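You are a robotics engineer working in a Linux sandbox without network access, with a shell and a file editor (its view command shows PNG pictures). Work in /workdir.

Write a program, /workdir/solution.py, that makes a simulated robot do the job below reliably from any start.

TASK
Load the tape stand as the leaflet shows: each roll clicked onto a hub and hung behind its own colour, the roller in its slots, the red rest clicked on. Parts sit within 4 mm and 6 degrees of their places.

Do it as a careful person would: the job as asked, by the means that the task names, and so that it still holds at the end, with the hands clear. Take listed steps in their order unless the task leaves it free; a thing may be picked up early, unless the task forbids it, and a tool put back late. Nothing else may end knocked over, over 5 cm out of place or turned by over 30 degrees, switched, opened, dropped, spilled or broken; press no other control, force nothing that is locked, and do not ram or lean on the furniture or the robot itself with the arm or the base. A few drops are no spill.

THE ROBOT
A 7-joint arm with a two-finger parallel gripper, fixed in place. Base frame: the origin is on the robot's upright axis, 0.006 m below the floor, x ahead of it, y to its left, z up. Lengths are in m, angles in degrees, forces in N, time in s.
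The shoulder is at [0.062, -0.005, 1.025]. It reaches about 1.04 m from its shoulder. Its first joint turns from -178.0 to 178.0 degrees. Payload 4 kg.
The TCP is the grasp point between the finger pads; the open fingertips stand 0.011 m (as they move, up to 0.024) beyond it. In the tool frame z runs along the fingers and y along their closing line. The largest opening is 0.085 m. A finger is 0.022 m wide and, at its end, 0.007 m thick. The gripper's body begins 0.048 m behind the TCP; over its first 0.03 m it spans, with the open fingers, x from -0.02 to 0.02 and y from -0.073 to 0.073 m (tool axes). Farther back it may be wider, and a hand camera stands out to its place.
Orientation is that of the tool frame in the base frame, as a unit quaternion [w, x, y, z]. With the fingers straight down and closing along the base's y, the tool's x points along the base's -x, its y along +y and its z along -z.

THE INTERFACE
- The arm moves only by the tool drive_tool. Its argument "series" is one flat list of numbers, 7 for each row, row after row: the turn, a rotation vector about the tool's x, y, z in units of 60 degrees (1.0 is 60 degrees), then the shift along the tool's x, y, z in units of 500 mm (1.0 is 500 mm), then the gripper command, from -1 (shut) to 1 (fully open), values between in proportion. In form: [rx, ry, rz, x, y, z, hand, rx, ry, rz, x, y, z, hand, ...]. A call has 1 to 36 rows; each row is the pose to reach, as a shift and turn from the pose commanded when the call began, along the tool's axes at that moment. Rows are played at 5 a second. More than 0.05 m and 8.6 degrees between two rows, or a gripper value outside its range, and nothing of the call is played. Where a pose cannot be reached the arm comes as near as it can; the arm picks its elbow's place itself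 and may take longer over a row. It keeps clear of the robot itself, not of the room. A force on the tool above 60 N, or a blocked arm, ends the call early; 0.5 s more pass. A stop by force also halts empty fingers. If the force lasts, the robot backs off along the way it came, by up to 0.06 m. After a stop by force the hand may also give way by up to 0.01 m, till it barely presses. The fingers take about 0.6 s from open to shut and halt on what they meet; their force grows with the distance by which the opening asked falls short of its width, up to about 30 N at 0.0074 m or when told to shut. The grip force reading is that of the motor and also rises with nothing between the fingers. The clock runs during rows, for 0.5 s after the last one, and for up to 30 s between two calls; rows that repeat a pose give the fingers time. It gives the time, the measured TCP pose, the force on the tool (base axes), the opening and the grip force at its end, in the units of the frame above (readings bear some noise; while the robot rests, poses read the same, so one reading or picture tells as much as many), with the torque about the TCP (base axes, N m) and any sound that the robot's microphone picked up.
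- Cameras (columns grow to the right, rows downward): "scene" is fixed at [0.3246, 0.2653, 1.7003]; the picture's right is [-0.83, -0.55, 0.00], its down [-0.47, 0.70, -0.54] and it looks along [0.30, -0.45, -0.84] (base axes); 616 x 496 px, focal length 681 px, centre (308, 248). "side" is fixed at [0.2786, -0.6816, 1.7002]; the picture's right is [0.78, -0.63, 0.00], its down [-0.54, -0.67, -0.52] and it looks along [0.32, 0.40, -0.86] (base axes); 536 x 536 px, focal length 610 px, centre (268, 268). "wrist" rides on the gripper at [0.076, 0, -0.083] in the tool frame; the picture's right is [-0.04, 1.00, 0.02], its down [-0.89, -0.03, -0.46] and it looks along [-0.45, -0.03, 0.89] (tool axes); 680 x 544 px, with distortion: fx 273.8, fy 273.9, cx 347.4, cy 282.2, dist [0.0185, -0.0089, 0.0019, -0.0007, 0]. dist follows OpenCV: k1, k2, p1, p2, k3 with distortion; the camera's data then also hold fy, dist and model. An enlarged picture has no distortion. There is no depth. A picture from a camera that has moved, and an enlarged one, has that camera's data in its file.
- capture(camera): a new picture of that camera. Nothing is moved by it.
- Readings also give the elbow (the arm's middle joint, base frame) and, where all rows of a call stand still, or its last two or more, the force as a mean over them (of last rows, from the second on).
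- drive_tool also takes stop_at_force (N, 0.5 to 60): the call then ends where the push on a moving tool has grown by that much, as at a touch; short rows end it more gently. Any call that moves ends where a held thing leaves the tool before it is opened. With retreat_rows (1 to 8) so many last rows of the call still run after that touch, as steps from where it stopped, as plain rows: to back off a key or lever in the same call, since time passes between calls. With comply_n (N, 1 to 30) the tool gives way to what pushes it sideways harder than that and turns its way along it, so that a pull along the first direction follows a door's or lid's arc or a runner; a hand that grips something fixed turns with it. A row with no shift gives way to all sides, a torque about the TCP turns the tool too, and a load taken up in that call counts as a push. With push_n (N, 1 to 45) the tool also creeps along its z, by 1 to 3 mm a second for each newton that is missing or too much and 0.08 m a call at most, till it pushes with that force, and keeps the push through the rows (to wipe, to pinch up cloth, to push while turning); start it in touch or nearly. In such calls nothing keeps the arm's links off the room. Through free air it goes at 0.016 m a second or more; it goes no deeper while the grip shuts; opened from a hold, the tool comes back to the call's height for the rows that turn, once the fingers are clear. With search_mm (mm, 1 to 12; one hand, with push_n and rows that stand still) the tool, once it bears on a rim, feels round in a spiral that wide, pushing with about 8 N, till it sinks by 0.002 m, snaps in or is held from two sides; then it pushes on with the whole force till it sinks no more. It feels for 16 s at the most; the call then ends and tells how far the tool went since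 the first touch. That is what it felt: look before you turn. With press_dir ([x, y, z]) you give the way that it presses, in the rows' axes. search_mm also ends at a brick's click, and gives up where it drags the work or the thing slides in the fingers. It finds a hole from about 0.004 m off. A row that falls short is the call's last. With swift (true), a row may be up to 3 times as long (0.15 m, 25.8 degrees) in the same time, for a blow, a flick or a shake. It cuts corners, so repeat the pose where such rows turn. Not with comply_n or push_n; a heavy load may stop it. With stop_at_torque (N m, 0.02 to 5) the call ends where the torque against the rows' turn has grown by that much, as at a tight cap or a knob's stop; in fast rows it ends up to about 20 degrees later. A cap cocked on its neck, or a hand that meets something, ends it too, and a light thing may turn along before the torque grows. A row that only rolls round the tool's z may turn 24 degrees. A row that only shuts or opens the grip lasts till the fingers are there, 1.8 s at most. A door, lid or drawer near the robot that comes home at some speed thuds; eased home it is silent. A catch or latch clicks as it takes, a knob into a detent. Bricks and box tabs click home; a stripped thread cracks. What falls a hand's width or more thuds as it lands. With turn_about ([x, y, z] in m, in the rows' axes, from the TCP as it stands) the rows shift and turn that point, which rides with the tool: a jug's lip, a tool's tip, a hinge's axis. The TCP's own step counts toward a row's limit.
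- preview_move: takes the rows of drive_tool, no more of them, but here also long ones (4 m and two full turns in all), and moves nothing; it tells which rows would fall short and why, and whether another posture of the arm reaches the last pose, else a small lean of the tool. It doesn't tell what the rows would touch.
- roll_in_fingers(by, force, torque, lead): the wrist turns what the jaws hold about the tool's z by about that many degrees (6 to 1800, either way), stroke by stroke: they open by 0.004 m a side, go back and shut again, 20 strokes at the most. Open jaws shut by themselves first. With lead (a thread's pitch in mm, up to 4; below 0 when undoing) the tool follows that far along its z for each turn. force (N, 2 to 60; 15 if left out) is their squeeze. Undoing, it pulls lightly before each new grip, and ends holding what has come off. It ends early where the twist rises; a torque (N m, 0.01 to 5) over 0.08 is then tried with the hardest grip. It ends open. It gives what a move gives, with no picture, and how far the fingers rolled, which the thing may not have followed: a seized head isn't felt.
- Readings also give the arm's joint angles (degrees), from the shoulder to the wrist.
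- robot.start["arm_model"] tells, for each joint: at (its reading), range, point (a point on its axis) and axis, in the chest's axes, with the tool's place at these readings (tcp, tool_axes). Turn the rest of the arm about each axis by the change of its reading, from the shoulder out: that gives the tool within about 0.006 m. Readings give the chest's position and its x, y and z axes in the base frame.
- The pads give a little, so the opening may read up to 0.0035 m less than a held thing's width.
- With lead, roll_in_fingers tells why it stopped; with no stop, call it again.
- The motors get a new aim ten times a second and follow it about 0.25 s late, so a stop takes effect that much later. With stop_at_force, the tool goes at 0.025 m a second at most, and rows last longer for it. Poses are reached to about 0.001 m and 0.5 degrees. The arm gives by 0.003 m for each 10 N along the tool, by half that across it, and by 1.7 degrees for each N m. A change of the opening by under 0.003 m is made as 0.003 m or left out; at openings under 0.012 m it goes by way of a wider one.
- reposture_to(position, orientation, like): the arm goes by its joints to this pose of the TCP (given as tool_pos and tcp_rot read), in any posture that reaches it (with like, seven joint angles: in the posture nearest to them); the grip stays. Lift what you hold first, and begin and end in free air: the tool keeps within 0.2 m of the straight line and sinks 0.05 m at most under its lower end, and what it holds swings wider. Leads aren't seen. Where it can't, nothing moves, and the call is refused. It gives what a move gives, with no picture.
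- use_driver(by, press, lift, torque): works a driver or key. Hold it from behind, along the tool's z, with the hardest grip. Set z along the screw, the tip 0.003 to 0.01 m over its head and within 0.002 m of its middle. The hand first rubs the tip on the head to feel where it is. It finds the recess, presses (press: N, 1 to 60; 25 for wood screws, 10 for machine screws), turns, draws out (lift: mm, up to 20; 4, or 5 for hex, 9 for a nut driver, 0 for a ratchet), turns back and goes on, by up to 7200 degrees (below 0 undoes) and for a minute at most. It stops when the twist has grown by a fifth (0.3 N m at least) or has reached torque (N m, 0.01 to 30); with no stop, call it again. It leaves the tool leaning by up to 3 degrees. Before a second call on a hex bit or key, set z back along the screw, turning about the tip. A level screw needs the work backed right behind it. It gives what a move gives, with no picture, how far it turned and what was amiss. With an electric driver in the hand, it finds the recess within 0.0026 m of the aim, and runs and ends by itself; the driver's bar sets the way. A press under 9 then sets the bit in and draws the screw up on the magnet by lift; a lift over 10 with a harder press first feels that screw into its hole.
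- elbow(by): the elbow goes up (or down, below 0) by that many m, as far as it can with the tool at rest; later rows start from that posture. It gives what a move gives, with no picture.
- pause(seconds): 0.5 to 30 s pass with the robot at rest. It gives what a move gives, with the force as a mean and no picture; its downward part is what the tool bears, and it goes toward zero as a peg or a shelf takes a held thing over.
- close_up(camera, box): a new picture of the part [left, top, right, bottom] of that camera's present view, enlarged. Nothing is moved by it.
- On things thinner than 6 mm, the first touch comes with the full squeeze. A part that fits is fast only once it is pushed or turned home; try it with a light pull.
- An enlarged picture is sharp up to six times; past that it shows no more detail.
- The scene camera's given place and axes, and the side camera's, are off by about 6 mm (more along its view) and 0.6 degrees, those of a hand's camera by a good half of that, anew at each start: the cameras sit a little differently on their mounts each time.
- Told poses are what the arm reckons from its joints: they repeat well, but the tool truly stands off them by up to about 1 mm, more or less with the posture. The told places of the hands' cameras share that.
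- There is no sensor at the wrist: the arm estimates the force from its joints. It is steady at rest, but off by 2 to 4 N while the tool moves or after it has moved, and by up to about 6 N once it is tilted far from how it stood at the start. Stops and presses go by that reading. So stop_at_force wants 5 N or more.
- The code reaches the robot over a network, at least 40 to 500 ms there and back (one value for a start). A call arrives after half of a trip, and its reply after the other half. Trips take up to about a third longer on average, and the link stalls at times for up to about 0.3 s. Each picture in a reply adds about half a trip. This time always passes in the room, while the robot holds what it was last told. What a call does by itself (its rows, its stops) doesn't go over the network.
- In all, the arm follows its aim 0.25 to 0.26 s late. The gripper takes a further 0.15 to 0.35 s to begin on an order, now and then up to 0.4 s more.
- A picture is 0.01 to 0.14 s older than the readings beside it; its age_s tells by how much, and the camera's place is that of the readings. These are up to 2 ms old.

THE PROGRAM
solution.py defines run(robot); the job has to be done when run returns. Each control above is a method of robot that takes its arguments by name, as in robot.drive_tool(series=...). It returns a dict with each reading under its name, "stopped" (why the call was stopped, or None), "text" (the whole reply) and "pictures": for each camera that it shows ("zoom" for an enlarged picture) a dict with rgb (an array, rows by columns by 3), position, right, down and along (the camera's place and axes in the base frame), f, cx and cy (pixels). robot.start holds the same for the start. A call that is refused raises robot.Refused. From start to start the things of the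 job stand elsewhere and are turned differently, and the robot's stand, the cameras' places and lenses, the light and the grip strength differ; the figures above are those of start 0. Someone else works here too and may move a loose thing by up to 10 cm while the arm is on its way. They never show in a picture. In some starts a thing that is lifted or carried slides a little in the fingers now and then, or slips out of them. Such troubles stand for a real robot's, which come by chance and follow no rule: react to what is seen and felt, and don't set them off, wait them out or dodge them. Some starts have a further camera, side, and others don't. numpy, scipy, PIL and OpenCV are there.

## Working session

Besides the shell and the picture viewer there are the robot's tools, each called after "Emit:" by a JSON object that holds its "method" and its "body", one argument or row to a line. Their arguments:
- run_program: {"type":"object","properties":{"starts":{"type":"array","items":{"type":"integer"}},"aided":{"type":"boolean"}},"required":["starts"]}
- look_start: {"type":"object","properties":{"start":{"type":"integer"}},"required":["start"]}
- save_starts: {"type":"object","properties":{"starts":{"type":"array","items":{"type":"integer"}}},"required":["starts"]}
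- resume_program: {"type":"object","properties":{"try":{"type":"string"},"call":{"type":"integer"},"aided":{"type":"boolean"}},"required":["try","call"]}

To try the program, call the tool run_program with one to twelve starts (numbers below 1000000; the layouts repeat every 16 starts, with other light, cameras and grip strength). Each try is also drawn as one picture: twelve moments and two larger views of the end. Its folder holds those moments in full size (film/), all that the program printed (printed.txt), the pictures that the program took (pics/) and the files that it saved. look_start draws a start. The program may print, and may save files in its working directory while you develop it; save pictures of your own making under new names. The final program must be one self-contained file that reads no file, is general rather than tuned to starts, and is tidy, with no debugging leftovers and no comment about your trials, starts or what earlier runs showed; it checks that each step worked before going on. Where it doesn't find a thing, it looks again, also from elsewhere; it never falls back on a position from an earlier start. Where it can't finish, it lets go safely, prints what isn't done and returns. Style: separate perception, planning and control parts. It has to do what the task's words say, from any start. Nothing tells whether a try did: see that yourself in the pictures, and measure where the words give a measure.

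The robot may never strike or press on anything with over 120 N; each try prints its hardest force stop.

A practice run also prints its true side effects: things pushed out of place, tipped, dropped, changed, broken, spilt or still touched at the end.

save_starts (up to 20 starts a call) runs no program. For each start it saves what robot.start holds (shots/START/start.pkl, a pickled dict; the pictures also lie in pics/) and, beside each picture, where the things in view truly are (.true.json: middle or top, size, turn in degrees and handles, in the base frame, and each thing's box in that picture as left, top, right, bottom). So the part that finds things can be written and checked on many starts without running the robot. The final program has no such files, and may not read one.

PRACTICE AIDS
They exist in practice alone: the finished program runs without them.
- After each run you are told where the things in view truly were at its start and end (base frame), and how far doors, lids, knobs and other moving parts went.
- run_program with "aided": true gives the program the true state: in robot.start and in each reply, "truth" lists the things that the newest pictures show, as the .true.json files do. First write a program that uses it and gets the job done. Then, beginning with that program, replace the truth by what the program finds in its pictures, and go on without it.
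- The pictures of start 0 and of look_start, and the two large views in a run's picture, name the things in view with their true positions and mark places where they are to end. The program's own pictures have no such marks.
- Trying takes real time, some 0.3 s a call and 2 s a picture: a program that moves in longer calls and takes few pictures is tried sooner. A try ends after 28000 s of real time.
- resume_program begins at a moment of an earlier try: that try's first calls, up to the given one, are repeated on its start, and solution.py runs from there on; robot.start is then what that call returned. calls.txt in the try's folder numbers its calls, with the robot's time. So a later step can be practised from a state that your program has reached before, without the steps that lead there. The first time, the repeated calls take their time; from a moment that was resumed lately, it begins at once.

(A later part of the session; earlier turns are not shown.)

```bash
cd /workdir && cat src/g_job.py; cat dev/chaos.py dev/hooks.py; cat dev/ed.py
```

```text
# ======================================================================================
# The job
# ======================================================================================

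class Job:
    ATTEMPTS = 12
    SMALLEST_SCALE = 0.85 * MM

    # The distance, twist and slant of the views in which the stand is measured.
    STAND_VIEWS = [(0.25, 0, 15), (0.22, 75, 30), (0.18, 0, 0), (0.22, -75, 30),
                   (0.24, 45, 20), (0.24, -45, 20)]

    # Spots over which to look for parts, in the stand's frame, and the twists and slants.
    SPOTS = [(10, 270), (0, -310), (0, 0), (-220, 230), (-220, -230), (0, 480), (0, -480)]
    SEARCH_ANGLES = [(0, 0), (70, 25), (-70, 25)]

    def __init__(self, robot):
        self.robot = robot
        self.arm = Arm(robot)
        self.camera = Camera(robot, self.arm)
        self.scene = None
        self.lookouts = deque(itertools.product((0, -30, 30), (30, 45, 12)))
        self.angles = deque(self.SEARCH_ANGLES)

    # ---- Getting about ----

    def travel(self, goal):
        arm = self.arm
        distance, degrees = arm.tool.gap(goal)
        if distance > 0.012 or degrees > 6:
            route = plan_route(self.scene, arm.tool, goal, arm.load)
            if route is None:
                raise Setback("there is no clear way for the hand")
            above = tool_for(route[0])
            if length(above.p - arm.tool.p) > 0.003 and not arm.line(above):
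                raise Setback("the hand is caught")
            for joints in route[1:]:
                arm.swing_to(joints)
        if not arm.line(goal, rest=2) or length(goal.p - arm.tool.p) > 0.01:
            raise Setback("the hand did not get to its place")

    def view(self, point, distance, twist=0, slant=0):
        tool = plan_view(self.scene, self.camera.bracket, point, distance, twist, slant)
        if tool:
            self.travel(tool)
            self.arm.open_to(FULL_OPENING)
        return tool is not None

    # ---- Looking ----

    def sight_stand(self):
        for yaw, tilt in self.lookouts:
            lookout = Pose(turn(Y, -tilt) @ DOWN, (0.42, 0, 1.14)).turned(turn(Z, yaw), SHOULDER)
            self.arm.swing_to(joints_for(lookout.matrix())[0])
            self.arm.line(lookout, rest=2)
            for guess, *_ in stand_guesses(self.camera.take(), self.SMALLEST_SCALE):
                picture = self.camera.take(guess.corners(), 0.04)
                stand = find_stand(picture, self.SMALLEST_SCALE)
                if stand:
                    return picture, fit(stand, picture, CLOSE).thing
        raise Setback("the stand is not in sight")

    def measure_stand(self):
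        """Find the stand's pose and size, and the camera's error, from several sides."""
        self.camera.correction = Pose()
        sightings = [self.sight_stand()]
        self.scene = Scene(sightings[0][1], read_label(sightings))
        for how in self.STAND_VIEWS:
            stand = self.scene.stand
            if len(sightings) == 5 or not self.view(stand.out((0, 0, 30)), *how):
                continue
            picture = self.camera.take(stand.corners(), 0.06 if len(sightings) == 1 else 0.01)
            seen, support = fit(find_stand(picture, stand.scale) or stand, picture, CLOSE)
            stand, correction, disagreement = calibrate(sightings + [(picture, seen)])
            if support > CONVINCING and disagreement < 3 and 0.6 < stand.scale / MM < 1.4:
                sightings.append((picture, seen))
                self.scene, self.camera.correction = Scene(stand, read_label(sightings)), correction
        if len(sightings) < 4 or not self.scene.bay_colours:
            self.lookouts.rotate(-1)
            raise Setback("the views of the stand do not agree")

    def survey(self, sought):
        """Note the parts in view whose places are not known, and forget those that have
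        gone. A sought part that has been handled before may lie on top of other things."""
        scene, wide = self.scene, self.camera.take()
        overview = Overview(wide, scene)

        def in_view(part):
            return wide.shows(part.cloud(), scene.things(part)).mean() > 0.5

        for part in scene.loose:
            if in_view(part) and fit(part, wide, UPRIGHT, scene.things(part)).support < 0.4:
                scene.forget(part)
        for name in (*TAPE_COLOURS, "hub", *BARS):
            if scene.missing(name) <= 0:
                continue
            hints = scene.hints.get(name, []) if name == sought else []
            sightings = overview.find(*scene.sort_of(name), bool(hints))
            tries = scene.missing(name) + (3 if name == sought else 0)
            for guesses in sightings[:tries] + [[hint] for hint in hints if in_view(hint)]:
                if scene.missing(name) > 0:
                    part = identify(guesses, self.camera.take(guesses[0].corners(), 0.02), scene)
                    if part:
                        scene.note(part)

    def find(self, name):
        """The loose parts of a name. Looks over the bench if none is known."""
        scene = self.scene
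        spots = [scene.stand.out((x, y, 0)) for x, y in self.SPOTS]
        last = np.r_[scene.last_seen.get(name, spots[name in BARS])[:2], spots[0][2]]
        spots = [last] + sorted((spot for spot in spots if length(spot - last) > 0.05),
                                key=lambda spot: length(spot - last))
        views = [(last, 0.28, *how) for how in self.angles]
        views += [(spot, 0.3, *how) for how in self.angles for spot in spots[1:]]
        while not scene.named(name):
            if not views:
                raise Setback(f"the {name} is not in sight")
            if self.view(*views.pop(0)):
                self.survey(name)
        return scene.named(name)

    def look_at_load(self):
        """Measure how the load sits in the fingers. Tells whether it was seen."""
        arm, expected = self.arm, self.arm.held()
        picture = self.camera.take(expected.corners(), 0.02)
        seen = find_load(expected, arm.tool, picture, self.scene.things())
        if seen:
            arm.load = seen.at(arm.tool.inverse() @ seen.pose)
        return seen is not None

    def look_at_seat(self, seat):
        """The seat as it is seen from here, which cancels the arm's own errors."""
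        scene, anchor = self.scene, seat.anchor
        others = [thing for thing in scene.things(anchor) if thing is not anchor]
        seen = best_fit([anchor], self.camera.take(anchor.corners()), (UPRIGHT,),
                        others + [self.arm.held()])
        if seen.support < CONFIRMING:
            scene.forget(anchor)
            raise Setback("the seat is not where it was")
        return seat._replace(anchor=seen.thing)

    def is_in_place(self, part):
        """Whether a picture shows a part at its pose."""
        others = [thing for thing in self.scene.things(part) if thing.name != part.name]
        seen = best_fit([part], self.camera.take(part.corners()), (UPRIGHT, CLOSE), others,
                        doubt=lambda seen: seen.pose.p[2] < part.pose.p[2] - 0.0035)
        return seen.support > CONFIRMING and is_near(seen.thing, part, 0.0038, 5)

    # ---- Handling ----

    def pick(self, part, targets):
        """Take a part so that it can go to one of some poses. Tells whether there was a way."""
        arm, scene, pivot = self.arm, self.scene, part.pose.p
        for _ in range(6):
            grip = plan_grip(scene, part, targets)
            if grip is None:
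                return False
            self.travel(grip.tool.shifted(-APPROACH * grip.tool.z))
            arm.open_to(max(grip.opening, 0.05))
            scene.forget(part)
            planned = part
            part = identify(swivelled(part, pivot), self.camera.take(part.corners(), 0.02), scene)
            if part is None:
                raise Setback(f"the {planned.name} is not where it was")
            if not is_near(part, planned, 0.005, 4):
                continue
            tool = motion(planned, part) @ grip.tool
            scene.hints[part.name] = [part, part.at(targets[0])]
            arm.open_to(grip.opening)
            arm.align(tool.shifted(-0.035 * tool.z))
            if arm.feel(tool, 0.005) < 0.003:
                arm.open_to(0)
            if not grip.skew and -0.0045 < arm.opening - grip.hold.width < 0.003:
                arm.load = part.at(grip.hold.hand.inverse())
                arm.line(tool.shifted(LIFT * Z), 0.005)
                return True
            self.release(grip)
            if not grip.skew:
                break
            part, pivot = part.at(tool @ grip.hold.hand.inverse()), tool.out(PADS)
        raise Setback(f"the fingers did not get hold of the {part.name}")

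    def hover(self, targets, aside=0.0, near=None):
        """Bring the load over one of some poses, and see how it sits in the fingers there.
        Gives the stance that would put it there, and whether the load was seen."""
        arm, seen = self.arm, False
        for look in range(4):
            stance = plan_placing(self.scene, arm.load, arm.opening, targets, near)
            if stance is None or look and near.gap(stance.tool)[1] < 5:
                break
            near = stance.tool
            self.travel(near.shifted(HOVER * Z - aside * unit(level(near.x))))
            seen = self.look_at_load()
        return stance, seen

    def insert(self, seat):
        """Lower the load into its seat. Gives the stance and the force before the touch."""
        arm, tool, clicks = self.arm, None, self.arm.clicks
        for _ in range(5):
            if not all(self.hover([seat.pose], 0 if seat.anchor.shape is STAND else 0.03, tool)):
                break
            goal = self.look_at_seat(seat).pose
            stance = plan_placing(self.scene, arm.load, arm.opening, [goal], arm.tool)
            if stance is None:
                break
            tool = stance.tool
            arm.line(tool.shifted(HOVER * Z))
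            entry = tool.shifted((seat.entry * seat.anchor.scale + 0.004) * Z)
            if arm.feel(entry, 0.005) < 0.003:
                arm.align(entry)
                unloaded = arm.force
                arm.feel(tool, 0.002)
                if arm.clicks > clicks or (self.look_at_load()
                                           and is_near(arm.held(), arm.load.at(goal), 0.0035, 4)):
                    return stance, unloaded
            arm.line(tool.shifted(HOVER * Z), 0.008)
        raise Setback(f"the {arm.load.name} does not go into its seat as it is held")

    def release(self, stance):
        self.arm.open_to(stance.opening)
        self.arm.back_off()

    def set_down(self, places=None):
        """Lay the load on a free part of the board, by touch."""
        arm, scene = self.arm, self.scene
        places = places or free_places(scene, arm.held())
        if not places:
            raise Setback(f"there is no free place for the {arm.load.name}")
        stance, seen = self.hover(places)
        if stance is None:
            stance, seen = plan_letting_go(arm.load, arm.opening, places[0].p), False
        self.travel(stance.tool.shifted(HOVER * Z))
        arm.feel(stance.tool.shifted(0 if seen else -0.01 * Z))
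        scene.last_seen[arm.load.name] = arm.held().pose.p
        self.release(stance)

    def fetch(self, part, seat):
        """Carry a part into its seat; one that lies awkwardly is first laid out afresh."""
        scene = self.scene
        scene.fallen.discard(part.name)
        if self.pick(part, [seat.pose]):
            return self.insert(seat)
        handy = handy_places(scene, part, seat.pose) if part.kind == "spool" else []
        for places in (handy, free_places(scene, part)):
            if places and self.pick(part, places):
                self.set_down(places)
                break
        else:
            self.angles.rotate()
        scene.forget(part)
        raise Setback(f"the {part.name} could not go to its seat as it lay")

    def click_on(self, part, seat):
        """Put a part on its seat, unless it lies there, and press it till it clicks."""
        arm, clicks, seated = self.arm, self.arm.clicks, part.at(seat.pose)
        try:
            if part.name in self.scene.fallen or not is_near(part, seated, 0.005, 6):
                stance, unloaded = self.fetch(part, seat)
                if arm.clicks == clicks and length(level(arm.tool.out(PADS) - seat.pose.p)) < 0.03:
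                    arm.press(unloaded, 32, 0.005)
                self.release(stance)
            if arm.clicks == clicks:
                self.tamp(seated)
        finally:
            self.scene.forget(part)
            if arm.clicks > clicks:
                self.scene.clicked.add(part.name)
        if arm.clicks == clicks:
            raise Setback(f"the {part.name} did not click")

    def tamp(self, part):
        """Press a part home with the fingertips."""
        arm = self.arm
        self.scene.note(part)
        stance = plan_tamping(self.scene, part)
        if stance:
            self.travel(stance.tool.shifted(LIFT * Z))
            arm.open_to(stance.opening)
            unloaded, clicks = arm.force, arm.clicks
            arm.feel(stance.tool, 0.002)
            if arm.clicks == clicks:
                arm.press(unloaded, 48, 0.009)
            arm.back_off()

    # ---- The steps ----

    def ready_hub(self, roll):
        """A bare hub that stands in a socket; stray hubs are put into sockets first."""
        scene = self.scene
        hubs = self.find("hub")
        seated = [hub for hub in hubs if scene.socket_under(hub) and angle(hub.pose.z, Z) < 8]
        for hub in (hub for hub in hubs if hub not in seated):
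            room = Room(scene, hub)
            seat = max((seat_in_socket(socket) for socket in scene.sockets[::-1]),
                       key=lambda seat: room.around(hub.at(seat.pose.shifted(0.02 * Z))))
            self.release(self.fetch(hub, seat)[0])
            if not self.is_in_place(hub.at(seat.pose)):
                raise Setback("the hub does not stand in its socket")
            seated.append(hub.at(seat.pose))
            scene.note(seated[-1])
        hub = max(seated, key=lambda hub: (length(hub.pose.p - roll.pose.p) < 0.01, hub.pose.p[1]))
        return hub.at(seat_in_socket(scene.socket_under(hub)).pose)

    def mount_roll(self, colour):
        hub = self.ready_hub(self.find(colour)[0])
        self.click_on(self.find(colour)[0], seat_on_hub(hub))
        self.scene.forget(hub)
        self.scene.note(self.scene.part("spool", colour, hub.pose))

    def fit_part(self, name):
        """Put one part in its place on the stand."""
        scene, seat = self.scene, seat_on_stand(self.scene, name)
        if name in TAPE_COLOURS and name not in scene.clicked:
            self.mount_roll(name)
        part = self.find(name)[0]
        seated = part.at(seat.pose)
        there = is_near(part, seated, 0.004, 5)
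        if name == "rest":
            if name not in scene.clicked or not there:
                self.click_on(part, seat)
        elif name in scene.fallen or not there:
            self.release(self.fetch(part, seat)[0])
        scene.forget(part)
        scene.last_seen[name] = seat.pose.p
        if not self.is_in_place(seated):
            raise Setback(f"the {name} does not sit in its place")
        scene.placed[name] = seated

    def inspect(self):
        """Look at the loaded stand from above, and strike off what is out of place."""
        scene = self.scene
        self.view(scene.stand.out((0, 0, 45)), 0.25, slant=10)
        for name, part in list(scene.placed.items()):
            if not self.is_in_place(part):
                del scene.placed[name]

    def persist(self, step, *arguments):
        """Try a step till it works. Tells whether it did."""
        for _ in range(self.ATTEMPTS):
            try:
                if self.arm.load:
                    self.set_down()
                step(*arguments)
                return True
            except (Setback, self.robot.Refused) as setback:
                print(f"Trying again: {setback}.")
                if isinstance(setback, Dropped):
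                    self.scene.fallen.add(setback.part.name)
                    self.scene.last_seen[setback.part.name] = setback.part.pose.p
        return False

    def do(self):
        if not self.persist(self.measure_stand):
            print("Not done: the stand was not found, so nothing is loaded.")
            return
        names, placed = [*self.scene.bay_colours, *BARS], self.scene.placed
        for _ in range(3):
            finished = all(name in placed or self.persist(self.fit_part, name) for name in names)
            self.persist(self.inspect)
            if not finished or len(placed) == len(names):
                break
        if self.arm.load:
            self.arm.lower_and_let_go()
        missing = [name for name in names if name not in placed]
        print(f"Not done: {', '.join(missing)}." if missing else "The tape stand is loaded.")


def run(robot):
    Job(robot).do()

# ---------------- staged releases, to practise recovery ----------------
_C = {}
def _cinit(r, j, robot):
    _C["rng"] = np.random.default_rng(int(np.asarray(robot.start["pictures"]["wrist"]["rgb"]).sum()))
    _C["todo"] = {"roll": 1, "spool": 2, "roller": 1, "rest": 1, "hub": 1}; _C["done"] = set()
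_wrap(Job, "__init__", _cinit)
_travel = Job.travel
def _ctravel(j, goal):
    arm, rng = j.arm, _C["rng"]
    ld = arm.load
    if ld and _C["todo"][ld.kind] and (ld.kind, ld.name) not in _C["done"]:
        _C["todo"][ld.kind] -= 1; _C["done"].add((ld.kind, ld.name))
        f = rng.uniform(0.05, 1.1)
        route = plan_route(j.scene, arm.tool, goal, ld)
        if f > 1: _travel(j, goal)
        else:
            arm.line(tool_for(route[0])); k = f * (len(route) - 1); i = int(k)
            for q in route[1:i + 1]: arm.swing_to(q)
            arm.swing_to(route[i] + (k - i) * (route[i + 1] - route[i]))
        part = arm.held(); _log("STAGED RELEASE", round(f, 2), _d(part))
        arm.open_to(min(FULL_OPENING, arm.opening + 0.03)); arm.play(np.zeros(3), rest=4)
        raise Dropped(part)
    _travel(j, goal)
Job.travel = _ctravel
def print(*a): _log("PRINT", *a); (not a[0].startswith("Trying")) and builtins.print(*a)

# ---------------- dev hooks ----------------
import pickle, time, traceback
np.set_printoptions(precision=1, suppress=True, linewidth=200)
_G = {"job": None, "truth": {}, "n": 0, "t": 0}
_L = []
import builtins
def _log(*a): _L.append(" ".join(map(str, (f"[{_G['n']} {_G['t']:.0f}s]", *a))))
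def print(*a): _log("PRINT", *a); builtins.print(*a)
def _d(t):
    if t is None: return "None"
    sc = _G["job"].scene
    a = axis_of(t); p = t.pose.p * 1e3
    if sc: p = sc.stand.pose.into(t.pose.p) * 1e3; a = sc.stand.pose.R.T @ a
    s = f"{t.kind or 'fix'}/{t.colour or ''} {p} tilt {angle(a, Z):.1f} hd {heading(a):.1f}"
    if t.kind == "rest": s += f" up {angle(t.pose.z, Z):.1f}"
    T = [x for x in _G["truth"] or [] if t.name and t.name in x["name"]]
    if T:
        x = min(T, key=lambda x: length(t.pose.p - x["centre"]))
        s += f" ERR {(t.pose.p - x['centre']) * 1e3} Ttilt {x.get('tilt')}"
    return s
def _th(t): return t and (t.kind, t.colour, t.pose.matrix())
def _state():
    j = _G["job"]; sc = j.scene
    return dict(cor=j.camera.correction.matrix(), br=j.camera.bracket.matrix(), tool=j.arm.tool.matrix(), opening=j.arm.opening, load=_th(j.arm.load),
                who=[f.name for f in traceback.extract_stack()[-9:-3] if f.name != "g"],
                scene=sc and dict(stand=sc.stand.pose.matrix(), scale=sc.scale, loose=[_th(t) for t in sc.loose], placed=[_th(t) for t in sc.placed.values()], mounted=set(sc.clicked)))
class _Rec:
    def __init__(s, robot):
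        s._r = robot; s.start = robot.start; s.Refused = robot.Refused; s.calls = [("start", {}, s._strip(robot.start))]
    def _strip(s, r):
        r = dict(r); r["pictures"] = {k: {a: b for a, b in v.items() if a != "rgb"} for k, v in (r.get("pictures") or {}).items()}; return r
    def __getattr__(s, name):
        def call(**kw):
            _G["n"] += 1
            try: r = getattr(s._r, name)(**kw)
            except s.Refused as e:
                s.calls.append((name, kw, str(e))); _log("REFUSED", name, e); raise
            s.calls.append((name, kw, s._strip(r)))
            if name == "close_up": s.calls[-1][2]["state"] = _state()
            _G["t"] = r.get("t", _G["t"])
            if r.get("pictures"): _G["truth"] = r.get("truth")
            else:
                ex = [l for l in r["text"].split("\n") if l and not l.startswith(("t:", "tool_pos", "tcp_rot", "contact_f", "wrist_t", "grip_", "joint", "elbow", "chest", "mean", "force"))]
                ex = [l for l in ex if not re.match(r"(played|done|moved|ok)", l, re.I)]
                if r.get("stopped") or any(w in r["text"] for w in ("heard", "reach", "short")): _log("NOTE", name, [e[:70] for e in ex], "F", r["contact_force"], "w", r["grip_width"])
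            return r
        return call
def _wrap(owner, name, after, before=None):
    f = owner[name] if isinstance(owner, dict) else getattr(owner, name)
    def g(*a, **k):
        if before: before(*a, **k)
        t = time.process_time(); r = f(*a, **k); _G["cpu"] = time.process_time() - t
        if after: after(r, *a, **k)
        return r
    if isinstance(owner, dict): owner[name] = g
    else: setattr(owner, name, g)
def _st(s):
    if s is None: return "None"
    return f"cost {s.cost:.1f} tilt {angle(s.tool.z, -Z):.0f} camhd {heading(s.tool.x):.0f} hold {s.hold.hand.p * 1e3} open {s.opening * 1e3:.0f} skew {s.skew} q {joints_for(s.tool.matrix())[0].round()} cpu {_G['cpu']:.1f}"
_g = globals()
def _fit(r, thing, pic, *a, **k): _G["fit"] = r; _G["pic"] = pic
_wrap(_g, "fit", _fit)
_wrap(_g, "best_fit", lambda r, g, *a, **k: _G.update(fit=r))
_wrap(_g, "calibrate", lambda r, s: _log("calib", len(s), f"sup {_G['fit'].support:.2f}", r[0].pose.p * 1e3, f"scale {r[0].scale * 1e3:.4f}", r[1].p * 1e3, turn_of(r[1].R), f"worst {r[2]:.2f}"))
_wrap(_g, "identify", lambda r, g, *a, **k: _G["job"].robot.calls[-1][2]["state"].update(guesses=[_th(t) for t in g], found=_th(r)) or _log("identify", "OK" if r else "no", len(g), f"sup {_G['fit'].support:.2f}", _d(r or _G["fit"].thing), f"cpu {_G['cpu']:.1f}"))
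for _n in ("plan_grip", "plan_tamping"): _wrap(_g, _n, lambda r, *a, _n=_n, **k: _log(_n, _st(r)))
_wrap(_g, "plan_placing", lambda r, *a, **k: (r is None or len(a) < 5 or a[4] is None) and _log("plan_placing", _st(r)))
_wrap(_g, "plan_route", lambda r, sc, *a: (r is None or _G["cpu"] > 2) and _log("route", r and [round(tool_for(q).p[2] - sc.stand.pose.p[2], 3) for q in r], f"cpu {_G['cpu']:.1f}"))
def _lb(j, *a): _G["load"] = j.arm.load
def _la(r, j, *a):
    a, b = _G["load"], j.arm.load
    _log("load", f"sup {_G['fit'].support:.2f}", "slid", (b.pose.p - a.pose.p) * 1e3, f"{angle(axis_of(a), axis_of(b)):.1f}deg", _d(b.at(j.arm.tool @ b.pose)), f"w {j.arm.opening * 1e3:.1f} cpu {_G['cpu']:.1f}")
_wrap(Job, "look_at_load", _la, _lb)
_wrap(Job, "look_at_seat", lambda r, j, s: _log("seat", f"sup {_G['fit'].support:.2f}", (r.pose.p - s.pose.p) * 1e3, turn_of(r.pose.R @ s.pose.R.T)))
_wrap(Job, "is_in_place", lambda r, j, s, *a: _log("seated", r, f"sup {_G['fit'].support:.2f}", (_G["fit"].thing.pose.p - s.pose.p) * 1e3, _d(_G["fit"].thing)))
_wrap(Job, "survey", lambda r, j, *a: _log("surveyed", [t.name for t in j.scene.loose], f"cpu {_G['cpu']:.1f}"))
_wrap(Job, "fit_part", None, lambda j, n: _log("=== STEP", n))
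_wrap(Arm, "feel", lambda r, a, g, *b: _log("feel", (a.tool.p - g.p) * 1e3, f"{a.tool.gap(g)[1]:.2f}deg F", a.force))
_wrap(Arm, "open_to", lambda r, a, w: w == 0 and _log(f"closed {a.opening * 1e3:.1f} F", a.force))
def _pb(a, *r): _G["press"] = []; _G["p0"] = a.tool.p
def _pa(r, a, *x): _log("press", r, " ".join(_G.pop("press")))
_wrap(Arm, "press", _pa, _pb)
_wrap(Arm, "play", lambda r, a, *x, **k: "press" in _G and _G["press"].append(f"({(a.tool.p - _G['p0'])[2] * 1e3:.1f}:{a.force[0]:.0f},{a.force[1]:.0f},{a.force[2]:.0f})"))
_wrap(Job, "__init__", lambda r, j, robot: _G.update(job=j))
_run = run
def run(robot):
    rec = _Rec(robot); _G.update(n=0, t=0)
    try: _run(rec)
    except Exception: print(traceback.format_exc())
    finally:
        _log("END cpu", round(time.process_time()))
        if type(robot).__name__ != "Replay": pickle.dump(rec.calls, open("calls.pkl", "wb")); open("log.txt", "w").write("\n".join(_L) + "\n")
import glob
def sub(f,a,b):
    f=glob.glob(f'/workdir/src/{f}_*.py')[0] if len(f)==1 else f
    s=open(f).read(); assert s.count(a)==1,(f,s.count(a),a); open(f,'w').write(s.replace(a,b,1))
def between(f,a,b,new):
    "replace from start of a up to (not including) b"
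    f=glob.glob(f'/workdir/src/{f}_*.py')[0] if len(f)==1 else f
    s=open(f).read(); i=s.index(a); j=s.index(b,i+1) if b else len(s); open(f,'w').write(s[:i]+new+s[j:])
```

```bash
cd /workdir && sed -n 1,330p src/d_perception.py
```

```text
# ======================================================================================
# Perception
# ======================================================================================

# How far a fit may stray from its guess (mm, degrees), and how far it seeks edges (mm).
Leeway = namedtuple("Leeway", "shift height tilt yaw reach")
ROUGH = Leeway(10, 5, 8, 10, 7)
RESTING = Leeway(10, 1, 0.2, 10, 7)
CLOSE = Leeway(4, 4, 5, 5, 4)
UPRIGHT = Leeway(2, 0.5, 0.1, 0.3, 4)
FLAT = Leeway(30, 30, 0.3, 5, 8)

Fit = namedtuple("Fit", "thing support")
CONVINCING = 0.55  # The support from which a fit counts as a sighting.
CONFIRMING = 0.45  # The support from which a fit confirms a pose that was expected.


def told_camera(data):
    u, _, vt = np.linalg.svd(np.stack([data["right"], data["down"], data["along"]], 1))
    return Pose(u @ vt, data["position"])


class Picture:
    """An undistorted picture of the hand camera, with the camera's and the hand's pose."""

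    def __init__(self, data, bracket, correction, opening):
        self.rgb = np.asarray(data["rgb"], np.float32) / 255
        self.size = np.array(self.rgb.shape[1::-1])
        self.f, self.centre = data["f"], np.array([data["cx"], data["cy"]]) - 0.5
        self.told = told_camera(data)
        self.camera = self.told @ correction
        self.hand = hand_at(self.told @ bracket.inverse(), opening)

    @cached_property
    def lab(self):
        return cv2.GaussianBlur(cv2.cvtColor(self.rgb, cv2.COLOR_RGB2Lab), (0, 0), 0.9)

    @cached_property
    def faintest_edge(self):
        grain = np.median(np.linalg.norm(np.diff(self.lab[::4], axis=1), axis=2))
        return max(0.7, 1.8 * float(grain))

    @cached_property
    def burnt_out(self):
        """Where the picture is too bright to show edges."""
        lightness = self.lab[..., 0]
        return lightness > max(85, np.percentile(lightness[::3, ::3], 99.5) - 3)

    def project(self, points):
        local = self.camera.into(points)
        return local[..., :2] / np.maximum(local[..., 2:], 1e-3) * self.f + self.centre

    def rays(self, pixels):
        xy = (np.asarray(pixels, float) - self.centre) / self.f
        return np.concatenate([xy, np.ones_like(xy[..., :1])], -1) @ self.camera.R.T

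    def on_level(self, pixels, height):
        """Where the pixels' rays meet a level plane."""
        rays = self.rays(pixels)
        drop = height - self.camera.p[2]
        return self.camera.p + rays * drop / np.minimum(rays[..., 2:], -1e-3)

    def pixels_per_mm(self, point):
        return self.f * MM / max(self.camera.into(point)[2], 0.03)

    def shows(self, points, others=()):
        pixels = self.project(points)
        seen = ((pixels > 4) & (pixels < self.size - 5)).all(1)
        for thing, grow in [(self.hand, 1.0)] + [(other, 0.3) for other in others]:
            seen[seen] = ~thing.hides(points[seen], self.camera.p, grow)
        return seen

    def sample(self, image, points, others=()):
        """An image's values at those of some points that are in view."""
        columns, rows = self.project(points[self.shows(points, others)]).round().astype(int).T
        return image[rows, columns]

    def outlines(self, thing, solids=None):
        return [cv2.convexHull(np.clip(self.project(thing.out(c)), -5e3, 5e3).astype(np.float32))
                for c in (thing.shape.solids if solids is None else solids)]


def paint(mask, outlines, value=1, origin=(0, 0)):
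    for outline in outlines:
        corners = ((outline - origin) * 16).round().astype(np.int32)
        cv2.fillConvexPoly(mask, corners, value, cv2.LINE_8, 4)
    return mask


def disc(radius):
    return cv2.getStructuringElement(cv2.MORPH_ELLIPSE, (2 * max(1, round(radius)) + 1,) * 2)


# ---- Fitting a shape's edges to a picture ----

def visible_edges(thing, picture, others):
    """Edge points that the picture should show, with their pixels and normals."""
    eye = thing.into(picture.camera.p)
    points, tangents = thing.shape.edges_from(eye)
    seen = picture.shows(thing.out(points), others)
    seen[seen] = ~thing.shape.hides(points[seen], eye, -0.12)
    points, tangents = points[seen], tangents[seen]
    pixels = picture.project(thing.out(points))
    along = unit(picture.project(thing.out(points + 0.1 * tangents)) - pixels)
    return points, pixels, along[:, ::-1] * (1, -1)


def edge_profiles(picture, pixels, normals, radius):
    """The strength of edges along each normal, in half-pixel steps."""
    steps = np.arange(-np.ceil(radius) - 1, np.ceil(radius) + 1.1, 0.5)
    colours = 0
    for aside in (-1.7, 0, 1.7):
        middles = pixels + aside * normals[:, ::-1] * (1, -1)
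        grid = (middles[:, None] + steps[:, None] * normals[:, None]).astype(np.float32)
        colours = colours + cv2.remap(picture.lab, grid, None, cv2.INTER_CUBIC,
                                      borderMode=cv2.BORDER_REPLICATE) / 3
    strength = np.linalg.norm(colours[:, 2:] - colours[:, :-2], axis=2)
    return steps[1:-1], strength / picture.faintest_edge


def best_shift(picture, pixels, normals, radius):
    """The shift in the picture that puts most of the points on edges."""
    steps, strength = edge_profiles(picture, pixels, normals, radius)
    votes = cv2.GaussianBlur(np.log(np.clip(strength, 1, 6)), (0, 1), max(1.0, radius / 6))
    grid = np.linspace(-radius, radius, 25)
    shifts = np.array([s for s in itertools.product(grid, grid) if np.hypot(*s) <= radius])
    columns = ((normals @ shifts.T - steps[0]) * 2).round().astype(int)
    return shifts[np.take_along_axis(votes, columns, 1).sum(0).argmax()]


def nearest_edges(picture, pixels, normals, radius):
    """For each point, the offset of the likeliest edge along its normal, and a weight."""
    steps, strength = edge_profiles(picture, pixels, normals, radius)
    before, here, after = strength[:, :-2], strength[:, 1:-1], strength[:, 2:]
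    nearness = np.exp(-(steps[1:-1] / radius) ** 2)
    score = np.where((here > before) & (here >= after) & (here > 1), here ** 0.5 * nearness, 0)
    pick = np.arange(len(pixels)), score.argmax(1)
    a, b, c = before[pick], here[pick], after[pick]
    offsets = steps[1:-1][pick[1]] + 0.25 * (a - c) / np.minimum(a - 2 * b + c, -1e-6)
    found = score[pick] > 0
    return np.where(found, offsets, 0), np.where(found, np.minimum(b / 3, 1), 0)


def marks_an_end(kind, points):
    """Which edge points of a bar tell its place along its length."""
    x, y, z = abs(points).T
    return z > 88 if kind == "roller" else (y > 106.7) | (x < BAR_HALF_WIDTH - 1)


def fit(thing, picture, leeway, others=()):
    """Move a thing until its edges lie on the picture's. Support is the share that do."""
    guess = thing.pose
    spread = np.r_[np.radians([leeway.tilt, leeway.tilt, leeway.yaw]),
                   MM * np.array([leeway.shift, leeway.shift, leeway.height])]

    def moved(state):
        change = state * spread
        return thing.at(Pose(spin(change[:3]) @ guess.R, guess.p + change[3:]))

    zoom = picture.pixels_per_mm(guess.p)
    reach, state = max(3.0, leeway.reach * zoom), np.zeros(6)
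    for stage, share in enumerate((0.5, 0.5, 0.4, 0.3, 0.2, 0.15, 0.1, 0.07, 0)):
        points, pixels, normals = visible_edges(moved(state), picture, others)
        if len(points) < 15:
            return Fit(thing, 0.0)
        if stage == 0:
            pixels = pixels + best_shift(picture, pixels, normals, reach)
        radius = max(2.5, share * reach)
        offsets, weights = nearest_edges(picture, pixels, normals, radius)

        def misses(state):
            shown = picture.project(moved(state).out(points))
            return ((shown - pixels) * normals).sum(1) - offsets

        miss = misses(state)
        J = np.stack([(misses(state + 1e-4 * e) - miss) / 1e-4 for e in np.eye(6)], 1)
        left = offsets
        for _ in range(5):
            w = weights / (1 + (left / (0.25 * radius)) ** 2) * 2 / radius
            step = -np.linalg.solve(J.T @ (J * w[:, None]) + np.eye(6), J.T @ (w * miss) + state)
            left = miss + J @ step
        state = state + step
    agree = (weights > 0) & (abs(left) < max(0.8, 0.22 * zoom))
    excused = ~agree & picture.burnt_out[tuple(pixels.round().astype(int).T[::-1])]
    support = agree.sum() / (len(points) - 0.7 * excused.sum() + 15)
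    if thing.kind in BARS:
        ends = marks_an_end(thing.kind, points)
        support = min(support, 1.6 * agree[ends].sum() / (ends.sum() + 10))
    elif thing.kind == "roll":  # Seen edge-on, its long sides alone would fit any bar.
        support = min(support, np.linalg.eigvalsh(normals[agree].T @ normals[agree])[0] / 30)
    return Fit(moved(state), float(support))


def best_fit(guesses, picture, leeways, others=(), enough=0.8, doubt=lambda thing: 0):
    """The best fit from some guesses with some leeways, the likelier ones first. Promising
    fits are repeated while they improve. The doubt about a pose counts against its support."""
    best = Fit(None, -np.inf)
    for leeway, guess in itertools.product(leeways, guesses):
        result, before = fit(guess, picture, leeway, others), 0.22
        while result.support > before + 0.03:
            again, before = fit(result.thing, picture, leeway, others), result.support
            result = again if again.support > before - 0.03 else result
        support = result.support - doubt(result.thing)
        if support > best.support + 0.04:
            best = Fit(result.thing, support)
        if best.support > enough:
            break
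    return best


# ---- The stand ----

def green_patches(picture):
    """Green bars shaped like a field of the label, longest first: middle, direction and
    length of each, as they would be on a level plane 1 m under the camera."""
    rgb = cv2.GaussianBlur(picture.rgb, (0, 0), 0.7) + 0.02
    grey = rgb[rgb.min(2) > 0.7 * rgb.max(2)]
    rgb = rgb / (np.median(grey, 0) if len(grey) else 1)
    green = (rgb[..., 1] > 1.14 * np.maximum(rgb[..., 0], rgb[..., 2])).astype(np.uint8)
    green = cv2.morphologyEx(green, cv2.MORPH_CLOSE, disc(3))
    patches = []
    for contour in cv2.findContours(green, cv2.RETR_EXTERNAL, cv2.CHAIN_APPROX_NONE)[0]:
        if cv2.contourArea(contour) < 40:
            continue
        flat = picture.on_level(contour[:, 0], picture.camera.p[2] - 1)
        middle, (a, b), degrees = cv2.minAreaRect(flat[:, :2].astype(np.float32))
        if 2.5 * min(a, b) < max(a, b) < 7 * min(a, b):
            patches.append((np.r_[middle, flat[0, 2]], degrees + 90 * (a < b), max(a, b)))
    return sorted(patches, key=lambda patch: -patch[2])


def stand_guesses(picture, scale):
    """For each green field, the stands of a given size that would show it, with their labels
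    facing us. A field that would be far away is part of a drawing on the leaflet."""
    guesses, eye = [], picture.camera.p
    for middle, direction, size in green_patches(picture):
        field = eye + (middle - eye) * 58.4 * scale / size
        R = max((turn(Z, direction + side) for side in (90, -90)), key=lambda R: R[:, 0] @ field)
        if length(field - eye) < 1:
            guesses.append([Thing(STAND, Pose(R, field - R @ (LABEL_X, y, BASE_TOP) * scale), scale)
                            for y in (0, BAY_PITCH, -BAY_PITCH)])
    return guesses[:5]


def find_stand(picture, scale):
    guesses = sum(stand_guesses(picture, scale), [])
    best = best_fit(guesses, picture, (FLAT,), enough=0.7)
    return best.thing if best.support > CONFIRMING else None


def calibrate(sightings):
    """From (picture, stand) pairs: the stand's true pose and size, the error of the
    camera's told pose, and the worst disagreement that remains (mm)."""
    last = sightings[-1][1]

    def unpack(v):
        stand = Thing(STAND, Pose(turn(Z, v[3]), v[:3] * MM), v[4] * MM / 100)
        return stand, Pose(spin(np.radians(v[5:8])), v[8:] * MM)

    def disagreements(v):
        stand, correction = unpack(v)
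        for picture, seen in sightings:
            local = picture.camera.inverse() @ seen.pose
            pose = picture.told @ correction @ Pose(local.R, local.p * stand.scale / seen.scale)
            middle = (0, 0, 30)
            yield ((stand.at(pose).out(middle) - stand.out(middle)) / MM,
                   turn_of(pose.R @ stand.pose.R.T))

    def residuals(v):
        terms = [np.r_[shift / 0.35, degrees / 0.08] for shift, degrees in disagreements(v)]
        return np.concatenate(terms + [v[5:8] / 0.3, v[8:] / 3])

    start = np.r_[last.pose.p / MM, heading(last.pose.x), last.scale * 100 / MM, np.zeros(6)]
    best = least_squares(residuals, start).x
    return *unpack(best), max(length(shift) for shift, _ in disagreements(best))


def read_label(sightings):
    """The colours of the three bays, from left to right, from (picture, stand) pairs."""
    field = np.array([(LABEL_X + x, y, BASE_TOP) for x in (-4, 0, 4) for y in (-26, -23, 23, 26)])
    colours = [np.vstack([picture.sample(picture.rgb, stand.out(field + y * Y))
                          for picture, stand in sightings]) for y in (BAY_PITCH, 0, -BAY_PITCH)]
    if min(map(len, colours)) < 4:
        return None
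    r, g, b = np.array([colour.mean(0) for colour in colours]).T + 0.02
    green = int(np.argmax(g / r))
    pink, orange = sorted({0, 1, 2} - {green}, key=lambda i: g[i] / b[i])
    return [name for _, name in sorted(zip((pink, green, orange), TAPE_COLOURS))]


# ---- Loose parts ----

class Overview:
    """Finds loose parts in a wide picture by their colours and silhouettes."""

    WOOD = np.array([0.66, 0.53, 0.35], np.float32)

    # From strict to lenient: a range of hues, the least saturation, the least red over green.
    TINTS = {"pink": [(-50, 12, 0.2, 1.6), (-50, 12, 0.2, 1.38), (-60, 20, 0.1, 1.1)],
             "red": [(-15, 15, 0.4, 1.6), (-15, 15, 0.4, 1.38), (-15, 24, 0.15, 1.1)],
             "orange": [(13, 33, 0.53, 1.6), (13, 33, 0.53, 1.38), (13, 30, 0.4, 1.3)]}

    def __init__(self, picture, scene):
        self.picture, self.scene = picture, scene
        board = [(x, y, 0) for x in range(-110, 150, 15) for y in range(-410, 420, 15)
                 if abs(y) > 135 or abs(x) > 95]
        wood = picture.sample(picture.rgb, scene.stand.out(board))
        gain = self.WOOD / np.maximum(np.median(wood, 0), 0.02) if len(wood) > 3 else 1
        self.rgb = cv2.GaussianBlur(picture.rgb * gain, (0, 0), 0.7) + 0.005
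        self.zoom = picture.f * scene.scale / (picture.camera.p[2] - scene.stand.pose.p[2])
        self.usable = self.usable_pixels()

    def usable_pixels(self):
        """Where the picture shows the bench and not the hand, the leaflet or fixed things."""
        picture, scene, stand = self.picture, self.scene, self.scene.stand
        width, height = picture.size
        grid = np.stack(np.meshgrid(np.arange(2, width, 5), np.arange(2, height, 5)), -1)
        points = picture.on_level(grid.reshape(-1, 2), stand.pose.p[2])
        local = stand.into(points)
        free = (abs(local[:, 0] + 60) < 400) & (abs(local[:, 1]) < 620)
        free &= ~picture.hand.hides(points, picture.camera.p, 2)
        free &= ~scene.backdrop.hides(points, picture.camera.p, -12)
        usable = cv2.resize(free.reshape(grid.shape[:2]).astype(np.uint8), (width, height),
                            interpolation=cv2.INTER_NEAREST)
        plate, fittings = STAND.solids[0], STAND.solids[1:]
        label = rectangle((-80, LABEL_X + 11), (-104, 104), BASE_TOP)
        fixed = paint(np.zeros_like(usable), picture.outlines(stand, [plate]))
        paint(fixed, picture.outlines(stand, [rectangle((-75, 75), (-110, 110), BASE_TOP)]), 0)
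```

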